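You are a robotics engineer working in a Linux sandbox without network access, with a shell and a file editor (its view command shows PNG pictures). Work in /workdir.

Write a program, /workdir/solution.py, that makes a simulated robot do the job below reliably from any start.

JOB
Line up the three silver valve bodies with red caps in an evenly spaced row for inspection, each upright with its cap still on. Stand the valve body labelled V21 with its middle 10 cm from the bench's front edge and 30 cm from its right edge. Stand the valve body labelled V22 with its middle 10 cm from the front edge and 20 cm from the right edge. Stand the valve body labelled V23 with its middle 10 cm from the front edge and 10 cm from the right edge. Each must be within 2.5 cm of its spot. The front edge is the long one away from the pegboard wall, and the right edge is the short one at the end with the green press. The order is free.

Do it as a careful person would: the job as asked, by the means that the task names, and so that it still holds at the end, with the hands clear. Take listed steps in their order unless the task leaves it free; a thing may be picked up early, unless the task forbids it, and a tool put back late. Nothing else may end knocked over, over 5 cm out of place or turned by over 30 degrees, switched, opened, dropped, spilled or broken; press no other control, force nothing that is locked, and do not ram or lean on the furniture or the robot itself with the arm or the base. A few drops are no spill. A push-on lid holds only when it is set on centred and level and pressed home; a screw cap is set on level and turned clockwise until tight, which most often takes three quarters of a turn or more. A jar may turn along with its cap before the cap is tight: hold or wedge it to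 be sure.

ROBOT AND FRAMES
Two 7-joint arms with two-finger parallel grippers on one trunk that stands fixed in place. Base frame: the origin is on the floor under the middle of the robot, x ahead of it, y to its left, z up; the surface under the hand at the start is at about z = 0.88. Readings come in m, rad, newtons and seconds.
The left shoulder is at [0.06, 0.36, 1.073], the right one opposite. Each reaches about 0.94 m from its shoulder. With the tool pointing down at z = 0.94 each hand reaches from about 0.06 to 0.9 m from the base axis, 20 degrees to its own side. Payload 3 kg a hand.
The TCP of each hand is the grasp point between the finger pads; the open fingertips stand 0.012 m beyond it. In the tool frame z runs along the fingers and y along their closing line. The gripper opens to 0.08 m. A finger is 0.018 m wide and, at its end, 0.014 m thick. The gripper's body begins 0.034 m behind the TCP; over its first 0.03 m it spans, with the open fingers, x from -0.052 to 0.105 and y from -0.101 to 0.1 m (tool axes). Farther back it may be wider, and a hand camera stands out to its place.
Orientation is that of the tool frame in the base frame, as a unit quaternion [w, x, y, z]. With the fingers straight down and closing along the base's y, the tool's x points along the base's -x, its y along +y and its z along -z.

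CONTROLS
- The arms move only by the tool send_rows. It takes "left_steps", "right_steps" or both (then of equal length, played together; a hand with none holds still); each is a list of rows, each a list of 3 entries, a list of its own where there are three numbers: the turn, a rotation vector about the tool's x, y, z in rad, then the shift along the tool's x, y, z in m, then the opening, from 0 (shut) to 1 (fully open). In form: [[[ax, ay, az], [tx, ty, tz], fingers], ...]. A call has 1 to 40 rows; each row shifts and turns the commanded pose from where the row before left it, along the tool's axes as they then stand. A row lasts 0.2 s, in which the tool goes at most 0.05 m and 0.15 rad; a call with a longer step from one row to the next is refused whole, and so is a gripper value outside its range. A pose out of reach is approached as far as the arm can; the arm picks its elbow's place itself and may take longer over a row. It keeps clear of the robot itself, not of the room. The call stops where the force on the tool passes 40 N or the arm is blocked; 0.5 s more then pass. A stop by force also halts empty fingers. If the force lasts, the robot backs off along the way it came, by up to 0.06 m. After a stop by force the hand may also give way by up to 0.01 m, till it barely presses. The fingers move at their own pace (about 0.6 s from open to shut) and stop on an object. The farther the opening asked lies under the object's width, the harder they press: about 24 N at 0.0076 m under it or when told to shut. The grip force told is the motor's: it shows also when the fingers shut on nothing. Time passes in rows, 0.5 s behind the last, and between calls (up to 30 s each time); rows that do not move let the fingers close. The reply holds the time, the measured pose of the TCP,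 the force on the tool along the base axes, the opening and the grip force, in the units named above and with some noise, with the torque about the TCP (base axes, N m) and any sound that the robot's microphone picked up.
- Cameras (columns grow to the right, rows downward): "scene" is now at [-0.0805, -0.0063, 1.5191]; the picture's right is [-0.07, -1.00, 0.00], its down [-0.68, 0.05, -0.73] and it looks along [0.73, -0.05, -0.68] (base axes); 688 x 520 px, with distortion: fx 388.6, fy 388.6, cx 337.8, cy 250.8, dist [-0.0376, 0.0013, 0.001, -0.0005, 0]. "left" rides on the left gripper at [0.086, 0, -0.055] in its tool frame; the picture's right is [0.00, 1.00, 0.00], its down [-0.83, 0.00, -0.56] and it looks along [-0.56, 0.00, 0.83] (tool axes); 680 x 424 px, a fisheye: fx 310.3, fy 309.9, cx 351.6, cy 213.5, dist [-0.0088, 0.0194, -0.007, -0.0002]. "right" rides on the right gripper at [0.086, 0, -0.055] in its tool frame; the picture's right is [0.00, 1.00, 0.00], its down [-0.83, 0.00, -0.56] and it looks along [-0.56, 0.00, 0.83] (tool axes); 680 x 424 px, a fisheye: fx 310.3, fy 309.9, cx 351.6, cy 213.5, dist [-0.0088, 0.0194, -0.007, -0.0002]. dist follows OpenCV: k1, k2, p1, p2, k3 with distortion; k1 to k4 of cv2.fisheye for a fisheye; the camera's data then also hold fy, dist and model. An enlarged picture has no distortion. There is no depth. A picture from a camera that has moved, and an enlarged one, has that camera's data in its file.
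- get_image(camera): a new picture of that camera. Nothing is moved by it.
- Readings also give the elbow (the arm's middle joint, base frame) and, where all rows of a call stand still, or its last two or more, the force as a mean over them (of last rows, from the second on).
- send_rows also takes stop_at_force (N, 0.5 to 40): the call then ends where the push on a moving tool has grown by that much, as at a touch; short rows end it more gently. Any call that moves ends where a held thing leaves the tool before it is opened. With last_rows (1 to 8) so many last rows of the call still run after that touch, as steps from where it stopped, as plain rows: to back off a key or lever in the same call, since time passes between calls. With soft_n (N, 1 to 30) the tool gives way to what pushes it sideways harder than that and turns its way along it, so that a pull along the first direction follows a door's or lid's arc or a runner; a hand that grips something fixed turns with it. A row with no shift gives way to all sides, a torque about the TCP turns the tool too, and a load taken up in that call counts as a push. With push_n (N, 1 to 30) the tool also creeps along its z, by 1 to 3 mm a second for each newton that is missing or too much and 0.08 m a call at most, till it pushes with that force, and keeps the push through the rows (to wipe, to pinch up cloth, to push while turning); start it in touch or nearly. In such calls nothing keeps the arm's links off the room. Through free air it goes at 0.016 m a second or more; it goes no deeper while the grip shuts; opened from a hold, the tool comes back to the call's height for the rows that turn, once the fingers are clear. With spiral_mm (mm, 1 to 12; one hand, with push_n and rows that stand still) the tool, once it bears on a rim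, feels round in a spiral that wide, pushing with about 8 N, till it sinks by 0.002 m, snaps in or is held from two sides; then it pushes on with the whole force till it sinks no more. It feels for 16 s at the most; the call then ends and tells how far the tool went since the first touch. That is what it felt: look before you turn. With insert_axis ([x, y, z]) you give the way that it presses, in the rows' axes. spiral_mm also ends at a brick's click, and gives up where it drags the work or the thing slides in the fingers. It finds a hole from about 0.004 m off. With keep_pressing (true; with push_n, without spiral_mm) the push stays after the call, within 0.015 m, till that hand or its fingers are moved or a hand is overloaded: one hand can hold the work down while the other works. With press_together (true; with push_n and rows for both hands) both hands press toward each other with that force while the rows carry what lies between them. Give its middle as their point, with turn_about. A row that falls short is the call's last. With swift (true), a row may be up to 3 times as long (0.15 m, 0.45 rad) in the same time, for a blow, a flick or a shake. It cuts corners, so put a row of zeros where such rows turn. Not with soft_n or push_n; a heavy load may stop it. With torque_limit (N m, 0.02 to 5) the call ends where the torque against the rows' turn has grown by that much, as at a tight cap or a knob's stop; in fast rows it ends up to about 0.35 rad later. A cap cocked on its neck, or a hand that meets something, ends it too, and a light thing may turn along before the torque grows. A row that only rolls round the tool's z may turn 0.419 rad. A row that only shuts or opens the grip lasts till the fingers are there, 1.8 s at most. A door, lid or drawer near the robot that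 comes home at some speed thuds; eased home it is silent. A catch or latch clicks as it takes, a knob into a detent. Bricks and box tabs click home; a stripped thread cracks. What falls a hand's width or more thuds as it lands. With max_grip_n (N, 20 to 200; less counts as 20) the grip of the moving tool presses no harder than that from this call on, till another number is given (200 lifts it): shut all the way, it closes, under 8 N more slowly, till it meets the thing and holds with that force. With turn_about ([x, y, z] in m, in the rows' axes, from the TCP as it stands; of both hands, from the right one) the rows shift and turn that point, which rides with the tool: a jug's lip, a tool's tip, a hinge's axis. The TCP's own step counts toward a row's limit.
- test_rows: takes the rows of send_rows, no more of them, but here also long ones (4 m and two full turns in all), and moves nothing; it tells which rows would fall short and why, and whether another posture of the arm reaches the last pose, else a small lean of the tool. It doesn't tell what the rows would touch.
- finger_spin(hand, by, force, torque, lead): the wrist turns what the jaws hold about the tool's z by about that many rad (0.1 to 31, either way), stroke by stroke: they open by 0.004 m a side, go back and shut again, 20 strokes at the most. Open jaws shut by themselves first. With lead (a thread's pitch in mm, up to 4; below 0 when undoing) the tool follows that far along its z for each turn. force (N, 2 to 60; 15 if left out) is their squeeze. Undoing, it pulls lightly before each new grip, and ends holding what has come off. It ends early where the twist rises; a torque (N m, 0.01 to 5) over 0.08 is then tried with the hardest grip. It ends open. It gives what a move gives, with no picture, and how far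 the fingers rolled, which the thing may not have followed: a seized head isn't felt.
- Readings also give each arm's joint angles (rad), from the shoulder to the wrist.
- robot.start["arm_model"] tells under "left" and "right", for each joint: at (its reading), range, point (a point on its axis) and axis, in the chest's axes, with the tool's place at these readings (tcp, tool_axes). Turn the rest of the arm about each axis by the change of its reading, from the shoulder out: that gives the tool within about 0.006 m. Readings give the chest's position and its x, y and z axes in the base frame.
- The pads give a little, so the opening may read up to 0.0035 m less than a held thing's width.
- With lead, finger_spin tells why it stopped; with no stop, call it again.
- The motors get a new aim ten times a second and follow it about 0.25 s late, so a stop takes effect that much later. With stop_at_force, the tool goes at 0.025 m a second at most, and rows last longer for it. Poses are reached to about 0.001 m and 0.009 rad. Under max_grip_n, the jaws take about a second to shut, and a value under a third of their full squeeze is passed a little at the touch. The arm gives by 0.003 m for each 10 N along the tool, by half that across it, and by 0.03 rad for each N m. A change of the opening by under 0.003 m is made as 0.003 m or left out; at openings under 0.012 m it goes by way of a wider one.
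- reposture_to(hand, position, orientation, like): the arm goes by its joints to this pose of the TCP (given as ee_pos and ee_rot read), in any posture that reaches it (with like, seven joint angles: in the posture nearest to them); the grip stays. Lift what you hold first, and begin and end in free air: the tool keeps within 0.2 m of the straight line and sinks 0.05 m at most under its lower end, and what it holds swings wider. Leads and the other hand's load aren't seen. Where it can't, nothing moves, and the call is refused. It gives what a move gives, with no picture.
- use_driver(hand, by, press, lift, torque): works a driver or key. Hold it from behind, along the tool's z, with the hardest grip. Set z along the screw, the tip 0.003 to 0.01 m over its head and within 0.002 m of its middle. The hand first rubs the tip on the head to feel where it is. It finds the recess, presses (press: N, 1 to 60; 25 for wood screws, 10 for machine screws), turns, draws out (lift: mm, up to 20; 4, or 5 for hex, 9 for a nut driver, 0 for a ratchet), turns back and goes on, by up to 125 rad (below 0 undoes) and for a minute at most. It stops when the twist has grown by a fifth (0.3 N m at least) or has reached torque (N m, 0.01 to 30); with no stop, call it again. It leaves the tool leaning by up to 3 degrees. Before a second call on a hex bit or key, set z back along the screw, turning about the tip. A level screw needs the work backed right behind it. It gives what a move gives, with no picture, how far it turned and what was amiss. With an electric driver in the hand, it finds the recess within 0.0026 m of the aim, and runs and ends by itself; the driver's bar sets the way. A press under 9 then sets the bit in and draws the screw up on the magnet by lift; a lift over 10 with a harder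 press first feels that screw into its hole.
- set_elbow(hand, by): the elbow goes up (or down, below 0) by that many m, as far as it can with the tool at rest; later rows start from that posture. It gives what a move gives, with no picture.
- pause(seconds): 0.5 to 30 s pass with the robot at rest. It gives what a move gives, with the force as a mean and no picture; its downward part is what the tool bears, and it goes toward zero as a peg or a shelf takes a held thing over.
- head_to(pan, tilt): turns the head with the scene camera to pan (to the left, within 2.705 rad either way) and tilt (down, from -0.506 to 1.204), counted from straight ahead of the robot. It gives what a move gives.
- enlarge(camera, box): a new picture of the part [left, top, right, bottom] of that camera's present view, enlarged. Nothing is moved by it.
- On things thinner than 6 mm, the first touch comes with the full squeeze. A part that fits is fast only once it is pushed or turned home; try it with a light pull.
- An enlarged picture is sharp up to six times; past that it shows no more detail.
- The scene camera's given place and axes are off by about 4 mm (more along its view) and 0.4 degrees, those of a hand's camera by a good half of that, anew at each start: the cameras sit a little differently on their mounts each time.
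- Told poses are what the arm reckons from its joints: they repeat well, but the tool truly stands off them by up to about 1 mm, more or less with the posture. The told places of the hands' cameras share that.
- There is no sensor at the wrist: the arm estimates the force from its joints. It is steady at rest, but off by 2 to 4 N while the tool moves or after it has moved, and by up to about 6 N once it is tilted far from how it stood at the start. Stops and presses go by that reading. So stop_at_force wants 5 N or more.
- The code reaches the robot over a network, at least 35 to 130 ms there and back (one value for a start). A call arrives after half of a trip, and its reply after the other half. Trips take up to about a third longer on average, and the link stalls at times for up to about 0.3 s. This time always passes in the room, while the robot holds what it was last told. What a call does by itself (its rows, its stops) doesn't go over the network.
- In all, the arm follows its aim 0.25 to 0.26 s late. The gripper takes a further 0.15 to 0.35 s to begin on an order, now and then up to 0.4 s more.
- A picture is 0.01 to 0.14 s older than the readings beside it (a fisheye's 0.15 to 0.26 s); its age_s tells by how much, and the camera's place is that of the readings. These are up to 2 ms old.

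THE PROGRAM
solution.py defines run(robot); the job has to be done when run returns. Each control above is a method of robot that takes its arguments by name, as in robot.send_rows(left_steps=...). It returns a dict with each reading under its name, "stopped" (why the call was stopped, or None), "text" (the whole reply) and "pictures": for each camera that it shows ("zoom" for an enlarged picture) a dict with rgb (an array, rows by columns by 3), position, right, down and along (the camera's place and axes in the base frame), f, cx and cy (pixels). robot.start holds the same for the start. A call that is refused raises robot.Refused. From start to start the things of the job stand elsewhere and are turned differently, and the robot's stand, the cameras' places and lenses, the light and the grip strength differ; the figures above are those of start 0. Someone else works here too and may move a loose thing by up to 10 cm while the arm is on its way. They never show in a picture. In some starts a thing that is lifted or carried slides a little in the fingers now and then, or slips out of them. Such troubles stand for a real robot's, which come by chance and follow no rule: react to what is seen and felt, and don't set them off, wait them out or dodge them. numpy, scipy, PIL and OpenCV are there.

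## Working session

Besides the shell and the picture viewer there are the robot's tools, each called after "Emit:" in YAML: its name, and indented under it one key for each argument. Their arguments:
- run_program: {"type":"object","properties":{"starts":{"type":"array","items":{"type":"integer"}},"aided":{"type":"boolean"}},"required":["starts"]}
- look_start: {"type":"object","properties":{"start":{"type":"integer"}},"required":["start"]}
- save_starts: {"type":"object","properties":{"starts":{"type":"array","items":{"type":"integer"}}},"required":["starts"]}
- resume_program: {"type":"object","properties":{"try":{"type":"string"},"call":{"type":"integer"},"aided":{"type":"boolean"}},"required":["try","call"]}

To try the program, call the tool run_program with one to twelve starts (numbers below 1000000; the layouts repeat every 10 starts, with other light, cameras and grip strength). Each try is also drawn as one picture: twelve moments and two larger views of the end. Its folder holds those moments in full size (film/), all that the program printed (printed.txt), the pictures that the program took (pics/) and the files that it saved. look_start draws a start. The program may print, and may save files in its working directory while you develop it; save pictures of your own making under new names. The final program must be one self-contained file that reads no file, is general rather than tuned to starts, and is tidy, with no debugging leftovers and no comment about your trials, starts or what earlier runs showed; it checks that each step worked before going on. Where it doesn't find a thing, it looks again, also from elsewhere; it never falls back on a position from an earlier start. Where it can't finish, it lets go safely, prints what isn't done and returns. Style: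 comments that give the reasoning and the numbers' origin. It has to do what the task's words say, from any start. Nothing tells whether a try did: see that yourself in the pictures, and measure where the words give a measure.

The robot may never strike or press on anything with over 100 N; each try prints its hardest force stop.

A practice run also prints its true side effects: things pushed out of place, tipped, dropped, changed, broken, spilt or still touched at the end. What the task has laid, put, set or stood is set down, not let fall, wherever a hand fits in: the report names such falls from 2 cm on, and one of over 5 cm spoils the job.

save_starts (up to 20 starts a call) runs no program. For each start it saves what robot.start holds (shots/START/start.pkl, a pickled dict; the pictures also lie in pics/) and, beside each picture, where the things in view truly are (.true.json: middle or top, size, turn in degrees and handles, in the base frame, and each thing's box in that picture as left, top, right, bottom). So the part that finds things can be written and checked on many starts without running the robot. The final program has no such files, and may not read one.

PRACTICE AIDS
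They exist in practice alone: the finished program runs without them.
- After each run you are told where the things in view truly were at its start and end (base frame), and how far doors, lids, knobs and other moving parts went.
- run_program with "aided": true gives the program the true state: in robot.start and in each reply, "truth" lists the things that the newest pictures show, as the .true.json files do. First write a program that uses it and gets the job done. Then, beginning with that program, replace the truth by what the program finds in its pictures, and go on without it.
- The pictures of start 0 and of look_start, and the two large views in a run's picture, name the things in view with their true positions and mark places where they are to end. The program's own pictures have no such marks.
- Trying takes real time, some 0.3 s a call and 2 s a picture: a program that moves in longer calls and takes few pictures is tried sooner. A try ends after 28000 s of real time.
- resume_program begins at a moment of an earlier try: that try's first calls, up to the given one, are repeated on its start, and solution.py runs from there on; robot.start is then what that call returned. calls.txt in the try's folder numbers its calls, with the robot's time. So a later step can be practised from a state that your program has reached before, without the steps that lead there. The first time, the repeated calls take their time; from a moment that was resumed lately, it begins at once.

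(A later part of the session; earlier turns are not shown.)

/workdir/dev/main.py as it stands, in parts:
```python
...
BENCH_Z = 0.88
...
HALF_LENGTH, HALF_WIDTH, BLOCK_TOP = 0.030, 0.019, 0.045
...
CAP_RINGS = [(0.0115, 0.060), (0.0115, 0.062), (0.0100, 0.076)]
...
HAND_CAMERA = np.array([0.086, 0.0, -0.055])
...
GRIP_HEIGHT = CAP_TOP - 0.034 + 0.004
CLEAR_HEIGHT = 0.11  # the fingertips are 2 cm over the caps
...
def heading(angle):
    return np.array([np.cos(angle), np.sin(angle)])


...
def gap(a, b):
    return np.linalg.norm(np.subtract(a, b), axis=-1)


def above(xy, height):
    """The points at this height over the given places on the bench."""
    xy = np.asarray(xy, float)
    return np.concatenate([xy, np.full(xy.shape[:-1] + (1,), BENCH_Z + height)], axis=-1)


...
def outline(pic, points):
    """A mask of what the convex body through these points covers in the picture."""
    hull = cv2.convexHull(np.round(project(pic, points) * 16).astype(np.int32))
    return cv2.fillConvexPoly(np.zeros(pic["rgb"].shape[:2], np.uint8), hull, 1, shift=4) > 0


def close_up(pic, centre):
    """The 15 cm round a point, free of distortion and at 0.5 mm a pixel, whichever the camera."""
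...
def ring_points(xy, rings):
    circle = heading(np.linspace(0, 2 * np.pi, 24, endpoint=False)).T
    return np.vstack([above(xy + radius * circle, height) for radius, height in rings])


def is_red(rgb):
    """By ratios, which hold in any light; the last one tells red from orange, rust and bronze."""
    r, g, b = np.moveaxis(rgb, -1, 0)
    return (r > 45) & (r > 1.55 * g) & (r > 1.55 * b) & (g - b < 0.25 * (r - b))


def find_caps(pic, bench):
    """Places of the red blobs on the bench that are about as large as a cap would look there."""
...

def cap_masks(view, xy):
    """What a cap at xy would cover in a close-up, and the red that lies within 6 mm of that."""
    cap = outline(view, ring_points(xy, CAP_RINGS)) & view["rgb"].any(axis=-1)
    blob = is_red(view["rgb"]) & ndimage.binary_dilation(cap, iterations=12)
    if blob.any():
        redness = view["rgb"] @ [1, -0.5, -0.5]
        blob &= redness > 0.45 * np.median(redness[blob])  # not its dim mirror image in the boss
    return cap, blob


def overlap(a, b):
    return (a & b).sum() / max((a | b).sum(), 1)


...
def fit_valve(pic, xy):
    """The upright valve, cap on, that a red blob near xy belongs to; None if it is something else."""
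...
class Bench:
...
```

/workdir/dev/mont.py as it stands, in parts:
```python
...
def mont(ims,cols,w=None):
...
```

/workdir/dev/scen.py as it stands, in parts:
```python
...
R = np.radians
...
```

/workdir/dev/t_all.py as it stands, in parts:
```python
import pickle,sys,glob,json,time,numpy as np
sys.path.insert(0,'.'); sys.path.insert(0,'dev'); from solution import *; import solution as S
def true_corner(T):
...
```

View /workdir/runs/009_start2/film.png

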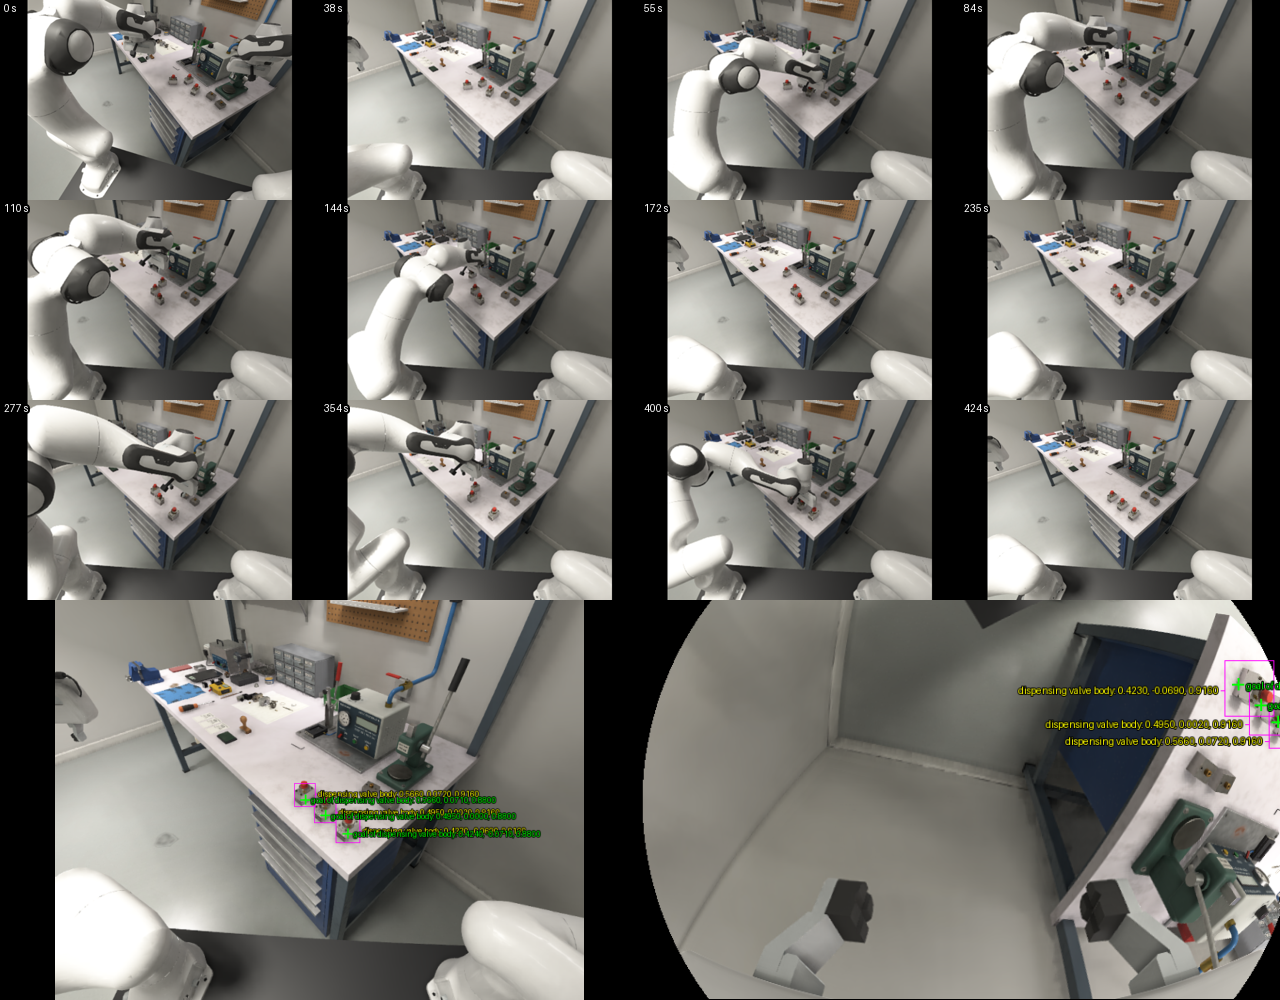

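```bash
cd /workdir && python3 - <<'EOF'
s=open('dev/main.py').read()
i=s.index('def cap_masks'); j=s.index('def overlap')
s=s[:i]+'''def cap_masks(view, xy):
    """What a cap at xy would cover in a close-up, and the red blob that reaches into that."""
    cap = outline(view, ring_points(xy, CAP_RINGS)) & view["rgb"].any(axis=-1)
    red = is_red(view["rgb"])
    if (red & cap).any():
        redness = view["rgb"] @ [1, -0.5, -0.5]
        red &= redness > 0.45 * np.median(redness[red & cap])  # not its dim mirror image in the boss
    return cap, ndimage.binary_propagation(red & cap, mask=red)


'''+s[j:]
open('dev/main.py','w').write(s)
EOF
cat > dev/load.py <<'EOF'
import json,cv2,numpy as np
def load(png):
    p=json.load(open(png[:-4]+'.json'))
    p={k:(np.array(v) if isinstance(v,list) else v) for k,v in p.items()}
    p['rgb']=cv2.imread(png)[...,::-1].copy(); return p
EOF
cat > dev/t_cap3.py <<'EOF'
import sys,glob,re,numpy as np
sys.path.insert(0,'dev'); from main import *; from load import load
# every picture taken at clear or grip height: overlap with a cap under the TCP
for d in sys.argv[1:]:
  for run in sorted(glob.glob(d)):
    out={'clear':[],'grip':[]}
    for f in sorted(glob.glob(run+'/pics/*_left.png')):
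        p=load(f); R=np.column_stack([ -0.83*p['down']-0.56*p['along'], p['right'], -0.56*p['down']+0.83*p['along']])
        tcp=p['position']-R@HAND_CAMERA; h=tcp[2]-BENCH_Z
        k='clear' if abs(h-CLEAR_HEIGHT)<0.005 else 'grip' if abs(h-GRIP_HEIGHT)<0.004 else None
        if k: out[k].append(round(float(overlap(*cap_masks(close_up(p,above(tcp[:2],BLOCK_TOP)),tcp[:2]))),2))
    print(run[5:],out['clear'],out['grip'])
EOF
python3 dev/t_cap3.py 'runs/009_*' 'runs/006_*'; sed -i 's/from solution import \*; import solution as S/from main import */' dev/t_all.py; python3 dev/t_all.py
```

```text
009_start0 [0.82, 0.83, 0.8, 0.91, 0.87, 0.88, 0.88] [0.81, 0.82, 0.8, 0.78, 0.85, 0.88, 0.78]
009_start1 [0.9, 0.91, 0.9, 0.81, 0.85, 0.91] [0.87, 0.86, 0.86, 0.89, 0.84, 0.91]
009_start2 [0.92, 0.93, 0.93, 0.88, 0.95, 0.84, 0.85, 0.93] [0.86, 0.9, 0.8, 0.67, 0.79, 0.84, 0.85, 0.88]
009_start3 [0.83, 0.0, 0.81, 0.85, 0.86, 0.84, 0.85, 0.85, 0.85, 0.86] [0.79, 0.86, 0.83, 0.2, 0.85, 0.84, 0.75, 0.83, 0.82]
006_start100 [0.89, 0.94, 0.86, 0.94, 0.86, 0.89, 0.88, 0.9] [0.85, 0.79, 0.88, 0.84, 0.83, 0.88, 0.81, 0.85]
006_start101 [0.77, 0.75, 0.84] [0.73, 0.67, 0.71]
006_start102 [0.9, 0.88, 0.9] [0.88, 0.91, 0.86]
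006_start103 [0.85, 0.88, 0.95] [0.75, 0.71, 0.78]
start1 [-4.3 -0.2] scene 3/4:10 row 2/2:3,3/3:4 hover 3/4:3,2/2:3,1/2:3,1/2:2,3/4:3,2/3:4 down 0.80,0.78,0.77 sceneend 3/4:5
start2 [0.4 1.5] scene 3/4:5 row 2/2:1,3/3:2 hover 3/4:1,2/2:1,1/2:3,1/1:1,3/4:4,3/4:2 down 0.74,0.76,0.80 sceneend 3/4:5
start3 [-3.6 -4.2] scene 3/4:5 row 2/3:6,3/3:3 hover 3/3:3,2/2:3,1/3:2,1/1:9,3/5:9,2/3:17 down 0.85,0.75,0.72 sceneend 3/4:4
start4 [-0.   0.8] scene 3/4:5 row 3/3:1,3/3:1 hover 3/3:3,2/2:4,2/3:2,1/2:2,3/3:2,2/2:7 down 0.75,0.73,0.84 sceneend 3/4:5
start5 [-0.4  1.8] scene 3/4:9 row 2/2:10,2/2:8 hover 3/4:4,2/2:4,1/4:1,1/1:1,2/3:4,2/2:10 down 0.58,0.53,0.61 sceneend 3/4:8
start6 [2.8 0.1] scene 3/4:19 row 2/2:6,3/3:5 hover 3/3:6,2/2:6,1/3:2,1/1:1,3/4:8,3/3:11 down 0.60,0.61,0.59 sceneend 3/4:12
start7 [-2.9 -1.4] scene 3/4:3 row 2/2:5,3/3:4 hover 3/4:5,2/2:5,1/2:1,1/1:2,3/4:5,3/3:7 down 0.66,0.70,0.74 sceneend 3/4:3
start8 [-0.4 -0.3] scene 3/4:4 row 3/3:5,2/3:3 hover 3/3:4,2/2:4,2/3:3,2/2:2,3/3:4,2/2:3 down 0.74,0.84,0.79 sceneend 2/4:5
```

```bash
cd /workdir && cat > dev/t_x.py <<'EOF'
import pickle,sys,glob,numpy as np,cv2
sys.path.insert(0,'dev'); from main import *; from mont import mont
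L=pickle.load(open('runs/004_start3/log.pkl','rb'))
l=[l for l in L if l[0]=='hover'][3]
b=Bench(np.array([1.153,0.403])+heading(np.radians(-135))*1.05-heading(np.radians(-45))*0.33,np.radians(45))
xy=find_caps(l[1],b)[0]; v=fit_valve(l[1],xy)
t=min([t for t in l[2] if t['name']=='dispensing valve body'],key=lambda t:gap(t['centre'][:2],xy)); print(t['centre'],xy,v,l[3]['left_ee_pos'])
view=close_up(l[1],above(xy,BLOCK_TOP)); cap,blob=cap_masks(view,np.array(t['centre'][:2]))
im=view['rgb'].astype(np.uint8).copy(); im2=im.copy()
im2[cap^ndimage.binary_erosion(cap)]=(0,255,0); im2[blob^ndimage.binary_erosion(blob)]=(0,0,255)
cv2.imwrite('dev/a.png',mont([cv2.resize(i,None,fx=2,fy=2) for i in (im,im2)],2)[...,::-1])
EOF
python3 dev/t_x.py
```

```text
[0.716, 0.066, 0.916] [0.72067915 0.05966351] None [0.7162, 0.0654, 0.9858]
```

View /workdir/dev/a.png

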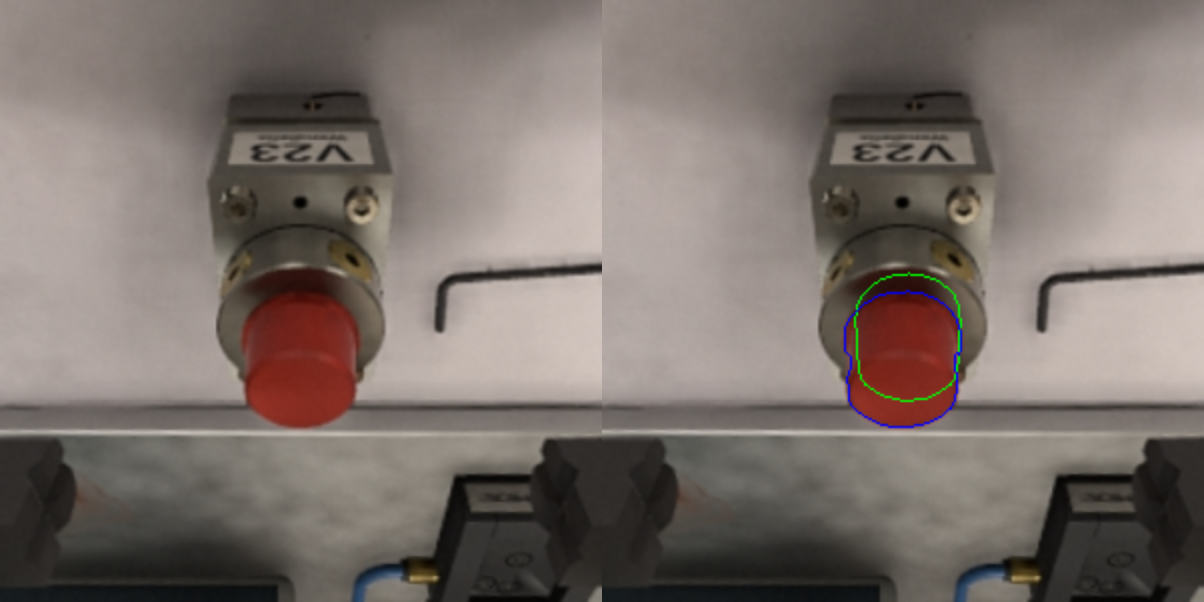

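```bash
cd /workdir && cp dev/main.py solution.py && python3 -c "import solution"
```

```text
(no output)
```

Emit:
run_program:
  starts: [200,201,202,203,204,205,206,207,208,209,211,215]

```text
start 200: the program ran to its end; ended at 250 s after 161 calls; force stops 0; side effects: none; picture: runs/010_start200/film.png
truly, at the start (base frame, m): dispensing valve body middle [0.618, 0.011, 0.916], turned -115.0 degrees; workbench top top [1.188, 0.439, 0.88], turned -135.0 degrees; dispensing valve body middle [0.675, 0.181, 0.916], turned -165.0 degrees; dispensing valve body middle [0.717, 0.068, 0.916], turned -135.0 degrees; press ram middle [0.619, -0.272, 1.043], slid to 0.0 (shut 0.0, open 0.026); bronze bush middle [0.537, -0.155, 0.912], slid to 0.0 (shut 0.0, open 0.01); bronze bush middle [0.601, -0.099, 0.912], slid to 0.0 (shut 0.0, open 0.01); press lever middle [0.621, -0.352, 1.164], turned to -0.0 degrees (shut 0.0, open 105.0); stem guide block middle [0.537, -0.155, 0.895], turned -141.0 degrees; stem guide block middle [0.601, -0.099, 0.895], turned -127.0 degrees; vent button middle [0.754, -0.159, 0.932], slid to -0.0 (shut 0.0, open 0.003); dust cap middle [0.619, 0.011, 0.948], turned -115.0 degrees; dust cap middle [0.675, 0.18, 0.948], turned -165.0 degrees; test button middle [0.799, -0.113, 0.932], slid to -0.0 (shut 0.0, open 0.003); pressure regulator knob middle [0.881, -0.106, 1.094], turned to 0.0 degrees (shut 0.0, open 270.0); dust cap middle [0.718, 0.067, 0.948], turned -135.0 degrees
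truly, at the end (base frame, m): dispensing valve body middle [0.49, 0.07, 0.916], turned -135.0 degrees; workbench top top [1.188, 0.439, 0.88], turned -135.0 degrees; dispensing valve body middle [0.422, -0.004, 0.916], turned -135.0 degrees; dispensing valve body middle [0.35, -0.072, 0.916], turned -135.0 degrees
truly, parts that move: press ram slides from 0 (shut) to 26 (open) mm: 0 at the start, 0 to 0 on the way, 0 at the end; bronze bush slides from 0 (shut) to 10 (open) mm: 0 at the start, 0 to 0 on the way, 0 at the end; press lever turns from 0 (shut) to 105 (open) degrees: -0 at the start, -0 to -0 on the way, -0 at the end; vent button slides from 0 (shut) to 3 (open) mm: -0 at the start, -0 to -0 on the way, -0 at the end; test button slides from 0 (shut) to 3 (open) mm: -0 at the start, -0 to -0 on the way, -0 at the end; pressure regulator knob turns from 0 (shut) to 270 (open) degrees: 0 at the start, 0 to 0 on the way, 0 at the end; tester power switch turns from -25 (shut) to 25 (open) degrees: -25 at the start, -25 to -25 on the way, -25 at the end; clamp pad slides from 0 (shut) to 3 (open) mm: -0 at the start, -0 to -0 on the way, -0 at the end
V23: it slipped or met something on the way
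V21: in place, 29.8 cm from the right edge, 9.8 from the front
V22: in place, 19.8 cm from the right edge, 10.2 from the front
V23: in place, 9.8 cm from the right edge, 10.0 from the front

start 201: the program ran to its end; ended at 238 s after 159 calls; force stops 0; side effects: none; picture: runs/010_start201/film.png
truly, at the start (base frame, m): dispensing valve body middle [0.65, 0.0, 0.916], turned -115.0 degrees; workbench top top [1.223, 0.474, 0.88], turned -135.0 degrees; dispensing valve body middle [0.707, 0.171, 0.916], turned -165.0 degrees; dispensing valve body middle [0.749, 0.057, 0.916], turned -135.0 degrees; press ram middle [0.654, -0.237, 1.043], slid to 0.0 (shut 0.0, open 0.026); bronze bush middle [0.633, -0.109, 0.912], slid to 0.0 (shut 0.0, open 0.01); bronze bush middle [0.569, -0.166, 0.912], slid to 0.0 (shut 0.0, open 0.01); dust cap middle [0.651, 0.0, 0.948], turned -115.0 degrees; stem guide block middle [0.633, -0.109, 0.895], turned -127.0 degrees; stem guide block middle [0.569, -0.166, 0.895], turned -141.0 degrees; press lever middle [0.656, -0.317, 1.164], turned to -0.0 degrees (shut 0.0, open 105.0); vent button middle [0.79, -0.123, 0.932], slid to -0.0 (shut 0.0, open 0.003); dust cap middle [0.75, 0.057, 0.948], turned -135.0 degrees; test button middle [0.835, -0.078, 0.932], slid to -0.0 (shut 0.0, open 0.003); tester power switch middle [0.884, -0.018, 0.928], turned to -25.0 degrees (shut -25.0, open 25.0); dust cap middle [0.707, 0.17, 0.948], turned -165.0 degrees
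truly, at the end (base frame, m): dispensing valve body middle [0.529, 0.108, 0.916], turned -135.0 degrees; workbench top top [1.223, 0.474, 0.88], turned -135.0 degrees; dispensing valve body middle [0.46, 0.036, 0.916], turned -135.0 degrees; dispensing valve body middle [0.389, -0.036, 0.916], turned -135.0 degrees
truly, parts that move: press ram slides from 0 (shut) to 26 (open) mm: 0 at the start, 0 to 0 on the way, 0 at the end; bronze bush slides from 0 (shut) to 10 (open) mm: 0 at the start, 0 to 0 on the way, 0 at the end; press lever turns from 0 (shut) to 105 (open) degrees: -0 at the start, -0 to -0 on the way, -0 at the end; vent button slides from 0 (shut) to 3 (open) mm: -0 at the start, -0 to -0 on the way, -0 at the end; test button slides from 0 (shut) to 3 (open) mm: -0 at the start, -0 to -0 on the way, -0 at the end; tester power switch turns from -25 (shut) to 25 (open) degrees: -25 at the start, -25 to -25 on the way, -25 at the end; clamp pad slides from 0 (shut) to 3 (open) mm: -0 at the start, -0 to -0 on the way, -0 at the end; pressure regulator knob turns from 0 (shut) to 270 (open) degrees: 0 at the start, 0 to 0 on the way, 0 at the end
V23: it slipped or met something on the way
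V21: in place, 29.7 cm from the right edge, 9.8 from the front
V22: in place, 19.9 cm from the right edge, 10.0 from the front
V23: in place, 9.9 cm from the right edge, 10.1 from the front

start 202: the program ran to its end; ended at 196 s after 129 calls; force stops 0; side effects: none; picture: runs/010_start202/film.png
truly, at the start (base frame, m): dispensing valve body middle [0.628, -0.05, 0.916], turned -115.0 degrees; dispensing valve body middle [0.685, 0.12, 0.916], turned -165.0 degrees; dispensing valve body middle [0.727, 0.007, 0.916], turned -135.0 degrees; bronze bush middle [0.547, -0.216, 0.912], slid to 0.0 (shut 0.0, open 0.01); stem guide block middle [0.547, -0.216, 0.895], turned -141.0 degrees; bronze bush middle [0.611, -0.16, 0.912], slid to 0.0 (shut 0.0, open 0.01); dust cap middle [0.629, -0.05, 0.948], turned -115.0 degrees; stem guide block middle [0.611, -0.16, 0.895], turned -127.0 degrees; press ram middle [0.689, -0.272, 1.043], slid to 0.0 (shut 0.0, open 0.026); dust cap middle [0.685, 0.12, 0.948], turned -165.0 degrees; press lever middle [0.692, -0.352, 1.164], turned to -0.0 degrees (shut 0.0, open 105.0); dust cap middle [0.728, 0.006, 0.948], turned -135.0 degrees; vent button middle [0.825, -0.159, 0.932], slid to -0.0 (shut 0.0, open 0.003); test button middle [0.87, -0.113, 0.932], slid to -0.0 (shut 0.0, open 0.003)
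truly, at the end (base frame, m): dispensing valve body middle [0.562, 0.07, 0.916], turned -135.0 degrees; workbench top top [1.259, 0.438, 0.88], turned -135.0 degrees; dispensing valve body middle [0.492, -0.001, 0.916], turned -135.0 degrees; dispensing valve body middle [0.422, -0.072, 0.916], turned -135.0 degrees
truly, parts that move: bronze bush slides from 0 (shut) to 10 (open) mm: 0 at the start, 0 to 0 on the way, 0 at the end; press ram slides from 0 (shut) to 26 (open) mm: 0 at the start, 0 to 0 on the way, 0 at the end; press lever turns from 0 (shut) to 105 (open) degrees: -0 at the start, -0 to -0 on the way, -0 at the end; vent button slides from 0 (shut) to 3 (open) mm: -0 at the start, -0 to -0 on the way, -0 at the end; test button slides from 0 (shut) to 3 (open) mm: -0 at the start, -0 to -0 on the way, -0 at the end; tester power switch turns from -25 (shut) to 25 (open) degrees: -25 at the start, -25 to -25 on the way, -25 at the end; pressure regulator knob turns from 0 (shut) to 270 (open) degrees: 0 at the start, 0 to 0 on the way, 0 at the end; clamp pad slides from 0 (shut) to 3 (open) mm: -0 at the start, -0 to -0 on the way, -0 at the end
V21: in place, 29.9 cm from the right edge, 9.9 from the front
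V22: in place, 19.8 cm from the right edge, 10.0 from the front
V23: in place, 9.9 cm from the right edge, 10.0 from the front

start 203: the program ran to its end; ended at 222 s after 138 calls; force stops 0; side effects: none; picture: runs/010_start203/film.png
truly, at the start (base frame, m): dispensing valve body middle [0.617, 0.009, 0.916], turned -115.0 degrees; workbench top top [1.153, 0.403, 0.88], turned -135.0 degrees; dispensing valve body middle [0.674, 0.18, 0.916], turned -165.0 degrees; dispensing valve body middle [0.716, 0.066, 0.916], turned -135.0 degrees; press ram middle [0.583, -0.308, 1.043], slid to 0.0 (shut 0.0, open 0.026); press lever middle [0.585, -0.388, 1.164], turned to -0.0 degrees (shut 0.0, open 105.0); bronze bush middle [0.536, -0.157, 0.912], slid to 0.0 (shut 0.0, open 0.01); dust cap middle [0.674, 0.179, 0.948], turned -165.0 degrees; stem guide block middle [0.536, -0.157, 0.895], turned -141.0 degrees; bronze bush middle [0.6, -0.1, 0.912], slid to 0.0 (shut 0.0, open 0.01); vent button middle [0.719, -0.194, 0.932], slid to -0.0 (shut 0.0, open 0.003); stem guide block middle [0.6, -0.1, 0.895], turned -127.0 degrees; test button middle [0.764, -0.149, 0.932], slid to -0.0 (shut 0.0, open 0.003); pressure regulator knob middle [0.846, -0.141, 1.094], turned to 0.0 degrees (shut 0.0, open 270.0); dust cap middle [0.617, 0.009, 0.948], turned -115.0 degrees; dust cap middle [0.716, 0.066, 0.948], turned -135.0 degrees
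truly, at the end (base frame, m): dispensing valve body middle [0.455, 0.035, 0.916], turned -135.0 degrees; workbench top top [1.153, 0.403, 0.88], turned -135.0 degrees; dispensing valve body middle [0.385, -0.037, 0.916], turned -135.0 degrees; dispensing valve body middle [0.315, -0.108, 0.916], turned -135.0 degrees; press lever middle [0.585, -0.388, 1.164], turned to -0.0 degrees (shut 0.0, open 105.0)
truly, parts that move: press ram slides from 0 (shut) to 26 (open) mm: 0 at the start, 0 to 0 on the way, 0 at the end; press lever turns from 0 (shut) to 105 (open) degrees: -0 at the start, -0 to -0 on the way, -0 at the end; bronze bush slides from 0 (shut) to 10 (open) mm: 0 at the start, 0 to 0 on the way, 0 at the end; vent button slides from 0 (shut) to 3 (open) mm: -0 at the start, -0 to -0 on the way, -0 at the end; test button slides from 0 (shut) to 3 (open) mm: -0 at the start, -0 to -0 on the way, -0 at the end; pressure regulator knob turns from 0 (shut) to 270 (open) degrees: 0 at the start, 0 to 0 on the way, 0 at the end; tester power switch turns from -25 (shut) to 25 (open) degrees: -25 at the start, -25 to -25 on the way, -25 at the end; clamp pad slides from 0 (shut) to 3 (open) mm: -0 at the start, -0 to -0 on the way, -0 at the end
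V21: in place, 30.1 cm from the right edge, 9.9 from the front
V22: in place, 19.9 cm from the right edge, 10.0 from the front
V23: in place, 9.8 cm from the right edge, 10.2 from the front

start 204: the program ran to its end; ended at 189 s after 130 calls; force stops 0; side effects: none; picture: runs/010_start204/film.png
truly, at the start (base frame, m): dispensing valve body middle [0.549, 0.031, 0.916], turned -115.0 degrees; workbench top top [1.188, 0.439, 0.88], turned -135.0 degrees; dispensing valve body middle [0.606, 0.201, 0.916], turned -165.0 degrees; dispensing valve body middle [0.648, 0.088, 0.916], turned -135.0 degrees; press ram middle [0.619, -0.272, 1.043], slid to 0.0 (shut 0.0, open 0.026); press lever middle [0.621, -0.352, 1.164], turned to -0.0 degrees (shut 0.0, open 105.0); dust cap middle [0.606, 0.2, 0.948], turned -165.0 degrees; vent button middle [0.754, -0.159, 0.932], slid to -0.0 (shut 0.0, open 0.003); bronze bush middle [0.468, -0.136, 0.912], slid to 0.0 (shut 0.0, open 0.01); bronze bush middle [0.532, -0.079, 0.912], slid to 0.0 (shut 0.0, open 0.01); stem guide block middle [0.468, -0.136, 0.895], turned -141.0 degrees; stem guide block middle [0.532, -0.079, 0.895], turned -127.0 degrees; test button middle [0.799, -0.113, 0.932], slid to -0.0 (shut 0.0, open 0.003); pressure regulator knob middle [0.881, -0.106, 1.094], turned to 0.0 degrees (shut 0.0, open 270.0); dust cap middle [0.648, 0.087, 0.948], turned -135.0 degrees; dust cap middle [0.549, 0.031, 0.948], turned -115.0 degrees
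truly, at the end (base frame, m): dispensing valve body middle [0.495, 0.071, 0.916], turned -135.0 degrees; workbench top top [1.188, 0.439, 0.88], turned -135.0 degrees; dispensing valve body middle [0.423, 0.001, 0.916], turned -135.0 degrees; dispensing valve body middle [0.354, -0.071, 0.916], turned -135.0 degrees
truly, parts that move: press ram slides from 0 (shut) to 26 (open) mm: 0 at the start, 0 to 0 on the way, 0 at the end; press lever turns from 0 (shut) to 105 (open) degrees: -0 at the start, -0 to -0 on the way, -0 at the end; vent button slides from 0 (shut) to 3 (open) mm: -0 at the start, -0 to -0 on the way, -0 at the end; bronze bush slides from 0 (shut) to 10 (open) mm: 0 at the start, 0 to 0 on the way, 0 at the end; test button slides from 0 (shut) to 3 (open) mm: -0 at the start, -0 to -0 on the way, -0 at the end; pressure regulator knob turns from 0 (shut) to 270 (open) degrees: 0 at the start, 0 to 0 on the way, 0 at the end; tester power switch turns from -25 (shut) to 25 (open) degrees: -25 at the start, -25 to -25 on the way, -25 at the end; clamp pad slides from 0 (shut) to 3 (open) mm: -0 at the start, -0 to -0 on the way, -0 at the end
V21: in place, 30.1 cm from the right edge, 10.1 from the front
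V22: in place, 20.0 cm from the right edge, 10.0 from the front
V23: in place, 10.0 cm from the right edge, 10.1 from the front

start 205: the program ran to its end; ended at 235 s after 161 calls; force stops 0; side effects: none; picture: runs/010_start205/film.png
truly, at the start (base frame, m): dispensing valve body middle [0.661, -0.017, 0.916], turned -115.0 degrees; workbench top top [1.223, 0.403, 0.88], turned -135.0 degrees; dispensing valve body middle [0.718, 0.153, 0.916], turned -165.0 degrees; dispensing valve body middle [0.76, 0.04, 0.916], turned -135.0 degrees; press ram middle [0.654, -0.307, 1.043], slid to 0.0 (shut 0.0, open 0.026); press lever middle [0.656, -0.388, 1.164], turned to -0.0 degrees (shut 0.0, open 105.0); dust cap middle [0.718, 0.152, 0.948], turned -165.0 degrees; bronze bush middle [0.643, -0.127, 0.912], slid to 0.0 (shut 0.0, open 0.01); bronze bush middle [0.58, -0.184, 0.912], slid to 0.0 (shut 0.0, open 0.01); dust cap middle [0.661, -0.018, 0.948], turned -115.0 degrees; stem guide block middle [0.643, -0.127, 0.895], turned -127.0 degrees; vent button middle [0.79, -0.194, 0.932], slid to -0.0 (shut 0.0, open 0.003); stem guide block middle [0.58, -0.184, 0.895], turned -141.0 degrees; pressure regulator knob middle [0.916, -0.141, 1.094], turned to 0.0 degrees (shut 0.0, open 270.0); test button middle [0.835, -0.149, 0.932], slid to -0.0 (shut 0.0, open 0.003); dust cap middle [0.76, 0.039, 0.948], turned -135.0 degrees
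truly, at the end (base frame, m): dispensing valve body middle [0.526, 0.033, 0.916], turned -136.0 degrees; workbench top top [1.223, 0.403, 0.88], turned -135.0 degrees; dispensing valve body middle [0.455, -0.038, 0.916], turned -135.0 degrees; dispensing valve body middle [0.384, -0.108, 0.916], turned -136.0 degrees
truly, parts that move: press ram slides from 0 (shut) to 26 (open) mm: 0 at the start, 0 to 0 on the way, 0 at the end; press lever turns from 0 (shut) to 105 (open) degrees: -0 at the start, -0 to -0 on the way, -0 at the end; bronze bush slides from 0 (shut) to 10 (open) mm: 0 at the start, 0 to 0 on the way, 0 at the end; vent button slides from 0 (shut) to 3 (open) mm: -0 at the start, -0 to -0 on the way, -0 at the end; pressure regulator knob turns from 0 (shut) to 270 (open) degrees: 0 at the start, 0 to 0 on the way, 0 at the end; test button slides from 0 (shut) to 3 (open) mm: -0 at the start, -0 to -0 on the way, -0 at the end; tester power switch turns from -25 (shut) to 25 (open) degrees: -25 at the start, -25 to -25 on the way, -25 at the end; clamp pad slides from 0 (shut) to 3 (open) mm: -0 at the start, -0 to -0 on the way, -0 at the end
V22: it slipped or met something on the way
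V21: in place, 29.6 cm from the right edge, 9.8 from the front
V22: in place, 19.6 cm from the right edge, 9.9 from the front
V23: in place, 9.7 cm from the right edge, 9.9 from the front

start 206: the program ran to its end; ended at 249 s after 158 calls; force stops 0; side effects: none; picture: runs/010_start206/film.png
truly, at the start (base frame, m): dispensing valve body middle [0.579, -0.07, 0.916], turned -115.0 degrees; workbench top top [1.153, 0.403, 0.88], turned -135.0 degrees; dispensing valve body middle [0.636, 0.1, 0.916], turned -165.0 degrees; dispensing valve body middle [0.678, -0.014, 0.916], turned -135.0 degrees; press ram middle [0.583, -0.307, 1.043], slid to 0.0 (shut 0.0, open 0.026); vent button middle [0.719, -0.194, 0.932], slid to -0.0 (shut 0.0, open 0.003); bronze bush middle [0.562, -0.18, 0.912], slid to 0.0 (shut 0.0, open 0.01); press lever middle [0.586, -0.388, 1.164], turned to -0.0 degrees (shut 0.0, open 105.0); stem guide block middle [0.562, -0.18, 0.895], turned -127.0 degrees; dust cap middle [0.58, -0.071, 0.948], turned -115.0 degrees; test button middle [0.764, -0.149, 0.932], slid to -0.0 (shut 0.0, open 0.003); bronze bush middle [0.499, -0.237, 0.912], slid to 0.0 (shut 0.0, open 0.01); pressure regulator knob middle [0.846, -0.141, 1.094], turned to 0.0 degrees (shut 0.0, open 270.0); stem guide block middle [0.499, -0.237, 0.895], turned -141.0 degrees; dust cap middle [0.636, 0.099, 0.948], turned -165.0 degrees; dust cap middle [0.679, -0.014, 0.948], turned -135.0 degrees
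truly, at the end (base frame, m): dispensing valve body middle [0.453, 0.032, 0.916], turned -136.0 degrees; workbench top top [1.153, 0.403, 0.88], turned -135.0 degrees; dispensing valve body middle [0.383, -0.039, 0.916], turned -135.0 degrees; dispensing valve body middle [0.312, -0.109, 0.916], turned -135.0 degrees; press lever middle [0.586, -0.388, 1.164], turned to -0.0 degrees (shut 0.0, open 105.0)
truly, parts that move: press ram slides from 0 (shut) to 26 (open) mm: 0 at the start, 0 to 0 on the way, 0 at the end; vent button slides from 0 (shut) to 3 (open) mm: -0 at the start, -0 to -0 on the way, -0 at the end; bronze bush slides from 0 (shut) to 10 (open) mm: 0 at the start, 0 to 0 on the way, 0 at the end; press lever turns from 0 (shut) to 105 (open) degrees: -0 at the start, -0 to -0 on the way, -0 at the end; test button slides from 0 (shut) to 3 (open) mm: -0 at the start, -0 to -0 on the way, -0 at the end; pressure regulator knob turns from 0 (shut) to 270 (open) degrees: 0 at the start, 0 to 0 on the way, 0 at the end; tester power switch turns from -25 (shut) to 25 (open) degrees: -25 at the start, -25 to -25 on the way, -25 at the end; clamp pad slides from 0 (shut) to 3 (open) mm: -0 at the start, -0 to -0 on the way, -0 at the end
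V23: it slipped or met something on the way
V21: in place, 29.7 cm from the right edge, 9.9 from the front
V22: in place, 19.7 cm from the right edge, 10.0 from the front
V23: in place, 9.6 cm from the right edge, 10.0 from the front

start 207: the program ran to its end; ended at 294 s after 205 calls; force stops 1, the hardest at 40 N; side effects: none; picture: runs/010_start207/film.png
truly, at the start (base frame, m): dispensing valve body middle [0.516, -0.092, 0.916], turned -115.0 degrees; workbench top top [1.153, 0.403, 0.88], turned -135.0 degrees; dispensing valve body middle [0.573, 0.078, 0.916], turned -165.0 degrees; dispensing valve body middle [0.615, -0.035, 0.916], turned -135.0 degrees; dust cap middle [0.573, 0.078, 0.948], turned -165.0 degrees; bronze bush middle [0.435, -0.258, 0.912], slid to 0.0 (shut 0.0, open 0.01); press ram middle [0.583, -0.308, 1.043], slid to 0.0 (shut 0.0, open 0.026); stem guide block middle [0.435, -0.258, 0.895], turned -141.0 degrees; bronze bush middle [0.499, -0.202, 0.912], slid to 0.0 (shut 0.0, open 0.01); stem guide block middle [0.499, -0.202, 0.895], turned -127.0 degrees; dust cap middle [0.516, -0.092, 0.948], turned -115.0 degrees; press lever middle [0.585, -0.388, 1.164], turned to -0.0 degrees (shut 0.0, open 105.0); dust cap middle [0.615, -0.035, 0.948], turned -135.0 degrees; vent button middle [0.719, -0.194, 0.932], slid to -0.0 (shut 0.0, open 0.003); hex key middle [0.795, 0.095, 0.881], turned -130.0 degrees; test button middle [0.764, -0.149, 0.932], slid to -0.0 (shut 0.0, open 0.003)
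truly, at the end (base frame, m): dispensing valve body middle [0.459, 0.036, 0.916], turned -135.0 degrees; workbench top top [1.153, 0.403, 0.88], turned -135.0 degrees; dispensing valve body middle [0.389, -0.034, 0.916], turned -135.0 degrees; dispensing valve body middle [0.319, -0.104, 0.916], turned -135.0 degrees; press lever middle [0.585, -0.388, 1.164], turned to -0.0 degrees (shut 0.0, open 105.0)
truly, parts that move: bronze bush slides from 0 (shut) to 10 (open) mm: 0 at the start, 0 to 0 on the way, 0 at the end; press ram slides from 0 (shut) to 26 (open) mm: 0 at the start, 0 to 0 on the way, 0 at the end; press lever turns from 0 (shut) to 105 (open) degrees: -0 at the start, -0 to -0 on the way, -0 at the end; vent button slides from 0 (shut) to 3 (open) mm: -0 at the start, -0 to -0 on the way, -0 at the end; test button slides from 0 (shut) to 3 (open) mm: -0 at the start, -0 to -0 on the way, -0 at the end; pressure regulator knob turns from 0 (shut) to 270 (open) degrees: 0 at the start, 0 to 0 on the way, 0 at the end; tester power switch turns from -25 (shut) to 25 (open) degrees: -25 at the start, -25 to -25 on the way, -25 at the end; clamp pad slides from 0 (shut) to 3 (open) mm: -0 at the start, -0 to -0 on the way, -0 at the end
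V22: it slipped or met something on the way
V21: it slipped or met something on the way
V21: it slipped or met something on the way
V21: in place, 29.4 cm from the right edge, 9.9 from the front
V22: in place, 19.7 cm from the right edge, 9.8 from the front
V23: in place, 10.0 cm from the right edge, 9.9 from the front

start 208: the program ran to its end; ended at 198 s after 131 calls; force stops 0; side effects: none; picture: runs/010_start208/film.png
truly, at the start (base frame, m): dispensing valve body middle [0.509, 0.0, 0.916], turned -115.0 degrees; workbench top top [1.153, 0.403, 0.88], turned -135.0 degrees; dispensing valve body middle [0.566, 0.17, 0.916], turned -165.0 degrees; dispensing valve body middle [0.608, 0.056, 0.916], turned -135.0 degrees; press ram middle [0.583, -0.307, 1.043], slid to 0.0 (shut 0.0, open 0.026); vent button middle [0.719, -0.194, 0.932], slid to -0.0 (shut 0.0, open 0.003); bronze bush middle [0.492, -0.11, 0.912], slid to 0.0 (shut 0.0, open 0.01); press lever middle [0.586, -0.388, 1.164], turned to -0.0 degrees (shut 0.0, open 105.0); stem guide block middle [0.492, -0.11, 0.895], turned -127.0 degrees; bronze bush middle [0.429, -0.167, 0.912], slid to 0.0 (shut 0.0, open 0.01); test button middle [0.764, -0.149, 0.932], slid to -0.0 (shut 0.0, open 0.003); dust cap middle [0.51, -0.001, 0.948], turned -115.0 degrees; dust cap middle [0.566, 0.169, 0.948], turned -165.0 degrees; stem guide block middle [0.429, -0.167, 0.895], turned -141.0 degrees; pressure regulator knob middle [0.846, -0.141, 1.094], turned to 0.0 degrees (shut 0.0, open 270.0); dust cap middle [0.609, 0.056, 0.948], turned -135.0 degrees
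truly, at the end (base frame, m): dispensing valve body middle [0.459, 0.036, 0.916], turned -135.0 degrees; workbench top top [1.153, 0.403, 0.88], turned -135.0 degrees; dispensing valve body middle [0.388, -0.035, 0.916], turned -135.0 degrees; dispensing valve body middle [0.317, -0.105, 0.916], turned -135.0 degrees; press lever middle [0.586, -0.388, 1.164], turned to -0.0 degrees (shut 0.0, open 105.0)
truly, parts that move: press ram slides from 0 (shut) to 26 (open) mm: 0 at the start, 0 to 0 on the way, 0 at the end; vent button slides from 0 (shut) to 3 (open) mm: -0 at the start, -0 to -0 on the way, -0 at the end; bronze bush slides from 0 (shut) to 10 (open) mm: 0 at the start, 0 to 0 on the way, 0 at the end; press lever turns from 0 (shut) to 105 (open) degrees: -0 at the start, -0 to -0 on the way, -0 at the end; test button slides from 0 (shut) to 3 (open) mm: -0 at the start, -0 to -0 on the way, -0 at the end; pressure regulator knob turns from 0 (shut) to 270 (open) degrees: 0 at the start, 0 to 0 on the way, 0 at the end; tester power switch turns from -25 (shut) to 25 (open) degrees: -25 at the start, -25 to -25 on the way, -25 at the end; air valve lever turns from 0 (shut) to 90 (open) degrees: 0 at the start, 0 to 0 on the way, 0 at the end
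V21: in place, 30.1 cm from the right edge, 10.0 from the front
V22: in place, 20.0 cm from the right edge, 10.0 from the front
V23: in place, 10.0 cm from the right edge, 9.8 from the front

start 209: the program ran to its end; ended at 222 s after 137 calls; force stops 0; side effects: none; picture: runs/010_start209/film.png
truly, at the start (base frame, m): dispensing valve body middle [0.607, 0.0, 0.916], turned -115.0 degrees; workbench top top [1.153, 0.403, 0.88], turned -135.0 degrees; dispensing valve body middle [0.664, 0.171, 0.916], turned -165.0 degrees; dispensing valve body middle [0.707, 0.057, 0.916], turned -135.0 degrees; press ram middle [0.583, -0.307, 1.043], slid to 0.0 (shut 0.0, open 0.026); vent button middle [0.719, -0.194, 0.932], slid to -0.0 (shut 0.0, open 0.003); press lever middle [0.586, -0.388, 1.164], turned to -0.0 degrees (shut 0.0, open 105.0); dust cap middle [0.665, 0.17, 0.948], turned -165.0 degrees; test button middle [0.764, -0.149, 0.932], slid to -0.0 (shut 0.0, open 0.003); bronze bush middle [0.527, -0.166, 0.912], slid to 0.0 (shut 0.0, open 0.01); bronze bush middle [0.59, -0.109, 0.912], slid to 0.0 (shut 0.0, open 0.01); stem guide block middle [0.527, -0.166, 0.895], turned -141.0 degrees; stem guide block middle [0.59, -0.109, 0.895], turned -127.0 degrees; pressure regulator knob middle [0.846, -0.141, 1.094], turned to 0.0 degrees (shut 0.0, open 270.0); dust cap middle [0.608, 0.0, 0.948], turned -115.0 degrees; tester power switch middle [0.813, -0.089, 0.928], turned to -25.0 degrees (shut -25.0, open 25.0)
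truly, at the end (base frame, m): dispensing valve body middle [0.458, 0.036, 0.916], turned -135.0 degrees; workbench top top [1.153, 0.403, 0.88], turned -135.0 degrees; dispensing valve body middle [0.388, -0.035, 0.916], turned -135.0 degrees; dispensing valve body middle [0.316, -0.106, 0.916], turned -135.0 degrees; press lever middle [0.586, -0.388, 1.164], turned to -0.0 degrees (shut 0.0, open 105.0)
truly, parts that move: press ram slides from 0 (shut) to 26 (open) mm: 0 at the start, 0 to 0 on the way, 0 at the end; vent button slides from 0 (shut) to 3 (open) mm: -0 at the start, -0 to -0 on the way, -0 at the end; press lever turns from 0 (shut) to 105 (open) degrees: -0 at the start, -0 to -0 on the way, -0 at the end; test button slides from 0 (shut) to 3 (open) mm: -0 at the start, -0 to -0 on the way, -0 at the end; bronze bush slides from 0 (shut) to 10 (open) mm: 0 at the start, 0 to 0 on the way, 0 at the end; pressure regulator knob turns from 0 (shut) to 270 (open) degrees: 0 at the start, 0 to 0 on the way, 0 at the end; tester power switch turns from -25 (shut) to 25 (open) degrees: -25 at the start, -25 to -25 on the way, -25 at the end; clamp pad slides from 0 (shut) to 3 (open) mm: -0 at the start, -0 to -0 on the way, -0 at the end
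V21: in place, 29.8 cm from the right edge, 9.9 from the front
V22: in place, 20.0 cm from the right edge, 10.0 from the front
V23: in place, 9.9 cm from the right edge, 9.9 from the front

start 211: the program ran to its end; ended at 211 s after 134 calls; force stops 0; side effects: none; picture: runs/010_start211/film.png
truly, at the start (base frame, m): dispensing valve body middle [0.65, 0.0, 0.916], turned -115.0 degrees; workbench top top [1.223, 0.474, 0.88], turned -135.0 degrees; dispensing valve body middle [0.707, 0.171, 0.916], turned -165.0 degrees; dispensing valve body middle [0.749, 0.057, 0.916], turned -135.0 degrees; press ram middle [0.654, -0.237, 1.043], slid to 0.0 (shut 0.0, open 0.026); press lever middle [0.656, -0.317, 1.164], turned to -0.0 degrees (shut 0.0, open 105.0); bronze bush middle [0.569, -0.166, 0.912], slid to 0.0 (shut 0.0, open 0.01); stem guide block middle [0.569, -0.166, 0.895], turned -141.0 degrees; bronze bush middle [0.633, -0.109, 0.912], slid to 0.0 (shut 0.0, open 0.01); dust cap middle [0.707, 0.17, 0.948], turned -165.0 degrees; stem guide block middle [0.633, -0.109, 0.895], turned -127.0 degrees; dust cap middle [0.651, 0.0, 0.948], turned -115.0 degrees; vent button middle [0.79, -0.123, 0.932], slid to -0.0 (shut 0.0, open 0.003); dust cap middle [0.75, 0.057, 0.948], turned -135.0 degrees; test button middle [0.835, -0.078, 0.932], slid to -0.0 (shut 0.0, open 0.003); pressure regulator knob middle [0.916, -0.071, 1.094], turned to 0.0 degrees (shut 0.0, open 270.0)
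truly, at the end (base frame, m): dispensing valve body middle [0.53, 0.109, 0.916], turned -135.0 degrees; workbench top top [1.223, 0.474, 0.88], turned -135.0 degrees; dispensing valve body middle [0.46, 0.038, 0.916], turned -135.0 degrees; dispensing valve body middle [0.388, -0.033, 0.916], turned -135.0 degrees
truly, parts that move: press ram slides from 0 (shut) to 26 (open) mm: 0 at the start, 0 to 0 on the way, 0 at the end; press lever turns from 0 (shut) to 105 (open) degrees: -0 at the start, -0 to -0 on the way, -0 at the end; bronze bush slides from 0 (shut) to 10 (open) mm: 0 at the start, 0 to 0 on the way, 0 at the end; vent button slides from 0 (shut) to 3 (open) mm: -0 at the start, -0 to -0 on the way, -0 at the end; test button slides from 0 (shut) to 3 (open) mm: -0 at the start, -0 to -0 on the way, -0 at the end; pressure regulator knob turns from 0 (shut) to 270 (open) degrees: 0 at the start, 0 to 0 on the way, 0 at the end; tester power switch turns from -25 (shut) to 25 (open) degrees: -25 at the start, -25 to -25 on the way, -25 at the end; clamp pad slides from 0 (shut) to 3 (open) mm: -0 at the start, -0 to -0 on the way, -0 at the end
V21: in place, 29.9 cm from the right edge, 9.7 from the front
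V22: in place, 20.0 cm from the right edge, 9.8 from the front
V23: in place, 10.1 cm from the right edge, 9.8 from the front

start 215: the program ran to its end; ended at 208 s after 136 calls; force stops 0; side effects: none; picture: runs/010_start215/film.png
truly, at the start (base frame, m): dispensing valve body middle [0.661, -0.017, 0.916], turned -115.0 degrees; workbench top top [1.223, 0.403, 0.88], turned -135.0 degrees; dispensing valve body middle [0.718, 0.153, 0.916], turned -165.0 degrees; dispensing valve body middle [0.76, 0.039, 0.916], turned -135.0 degrees; press ram middle [0.654, -0.308, 1.043], slid to 0.0 (shut 0.0, open 0.026); press lever middle [0.656, -0.388, 1.164], turned to -0.0 degrees (shut 0.0, open 105.0); bronze bush middle [0.58, -0.184, 0.912], slid to 0.0 (shut 0.0, open 0.01); dust cap middle [0.718, 0.152, 0.948], turned -165.0 degrees; stem guide block middle [0.58, -0.184, 0.895], turned -141.0 degrees; bronze bush middle [0.643, -0.127, 0.912], slid to 0.0 (shut 0.0, open 0.01); stem guide block middle [0.643, -0.127, 0.895], turned -127.0 degrees; dust cap middle [0.661, -0.018, 0.948], turned -115.0 degrees; dust cap middle [0.76, 0.039, 0.948], turned -135.0 degrees; vent button middle [0.789, -0.194, 0.932], slid to -0.0 (shut 0.0, open 0.003); test button middle [0.835, -0.149, 0.932], slid to -0.0 (shut 0.0, open 0.003); pressure regulator knob middle [0.916, -0.141, 1.094], turned to 0.0 degrees (shut 0.0, open 270.0)
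truly, at the end (base frame, m): dispensing valve body middle [0.527, 0.031, 0.916], turned -135.0 degrees; workbench top top [1.223, 0.403, 0.88], turned -135.0 degrees; dispensing valve body middle [0.455, -0.038, 0.916], turned -136.0 degrees; dispensing valve body middle [0.385, -0.109, 0.916], turned -135.0 degrees
truly, parts that move: press ram slides from 0 (shut) to 26 (open) mm: 0 at the start, 0 to 0 on the way, 0 at the end; press lever turns from 0 (shut) to 105 (open) degrees: -0 at the start, -0 to -0 on the way, -0 at the end; bronze bush slides from 0 (shut) to 10 (open) mm: 0 at the start, 0 to 0 on the way, 0 at the end; vent button slides from 0 (shut) to 3 (open) mm: -0 at the start, -0 to -0 on the way, -0 at the end; test button slides from 0 (shut) to 3 (open) mm: -0 at the start, -0 to -0 on the way, -0 at the end; pressure regulator knob turns from 0 (shut) to 270 (open) degrees: 0 at the start, 0 to 0 on the way, 0 at the end; tester power switch turns from -25 (shut) to 25 (open) degrees: -25 at the start, -25 to -25 on the way, -25 at the end; clamp pad slides from 0 (shut) to 3 (open) mm: -0 at the start, -0 to -0 on the way, -0 at the end
V21: in place, 30.0 cm from the right edge, 10.2 from the front
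V22: in place, 19.9 cm from the right edge, 10.0 from the front
V23: in place, 9.8 cm from the right edge, 10.1 from the front
```

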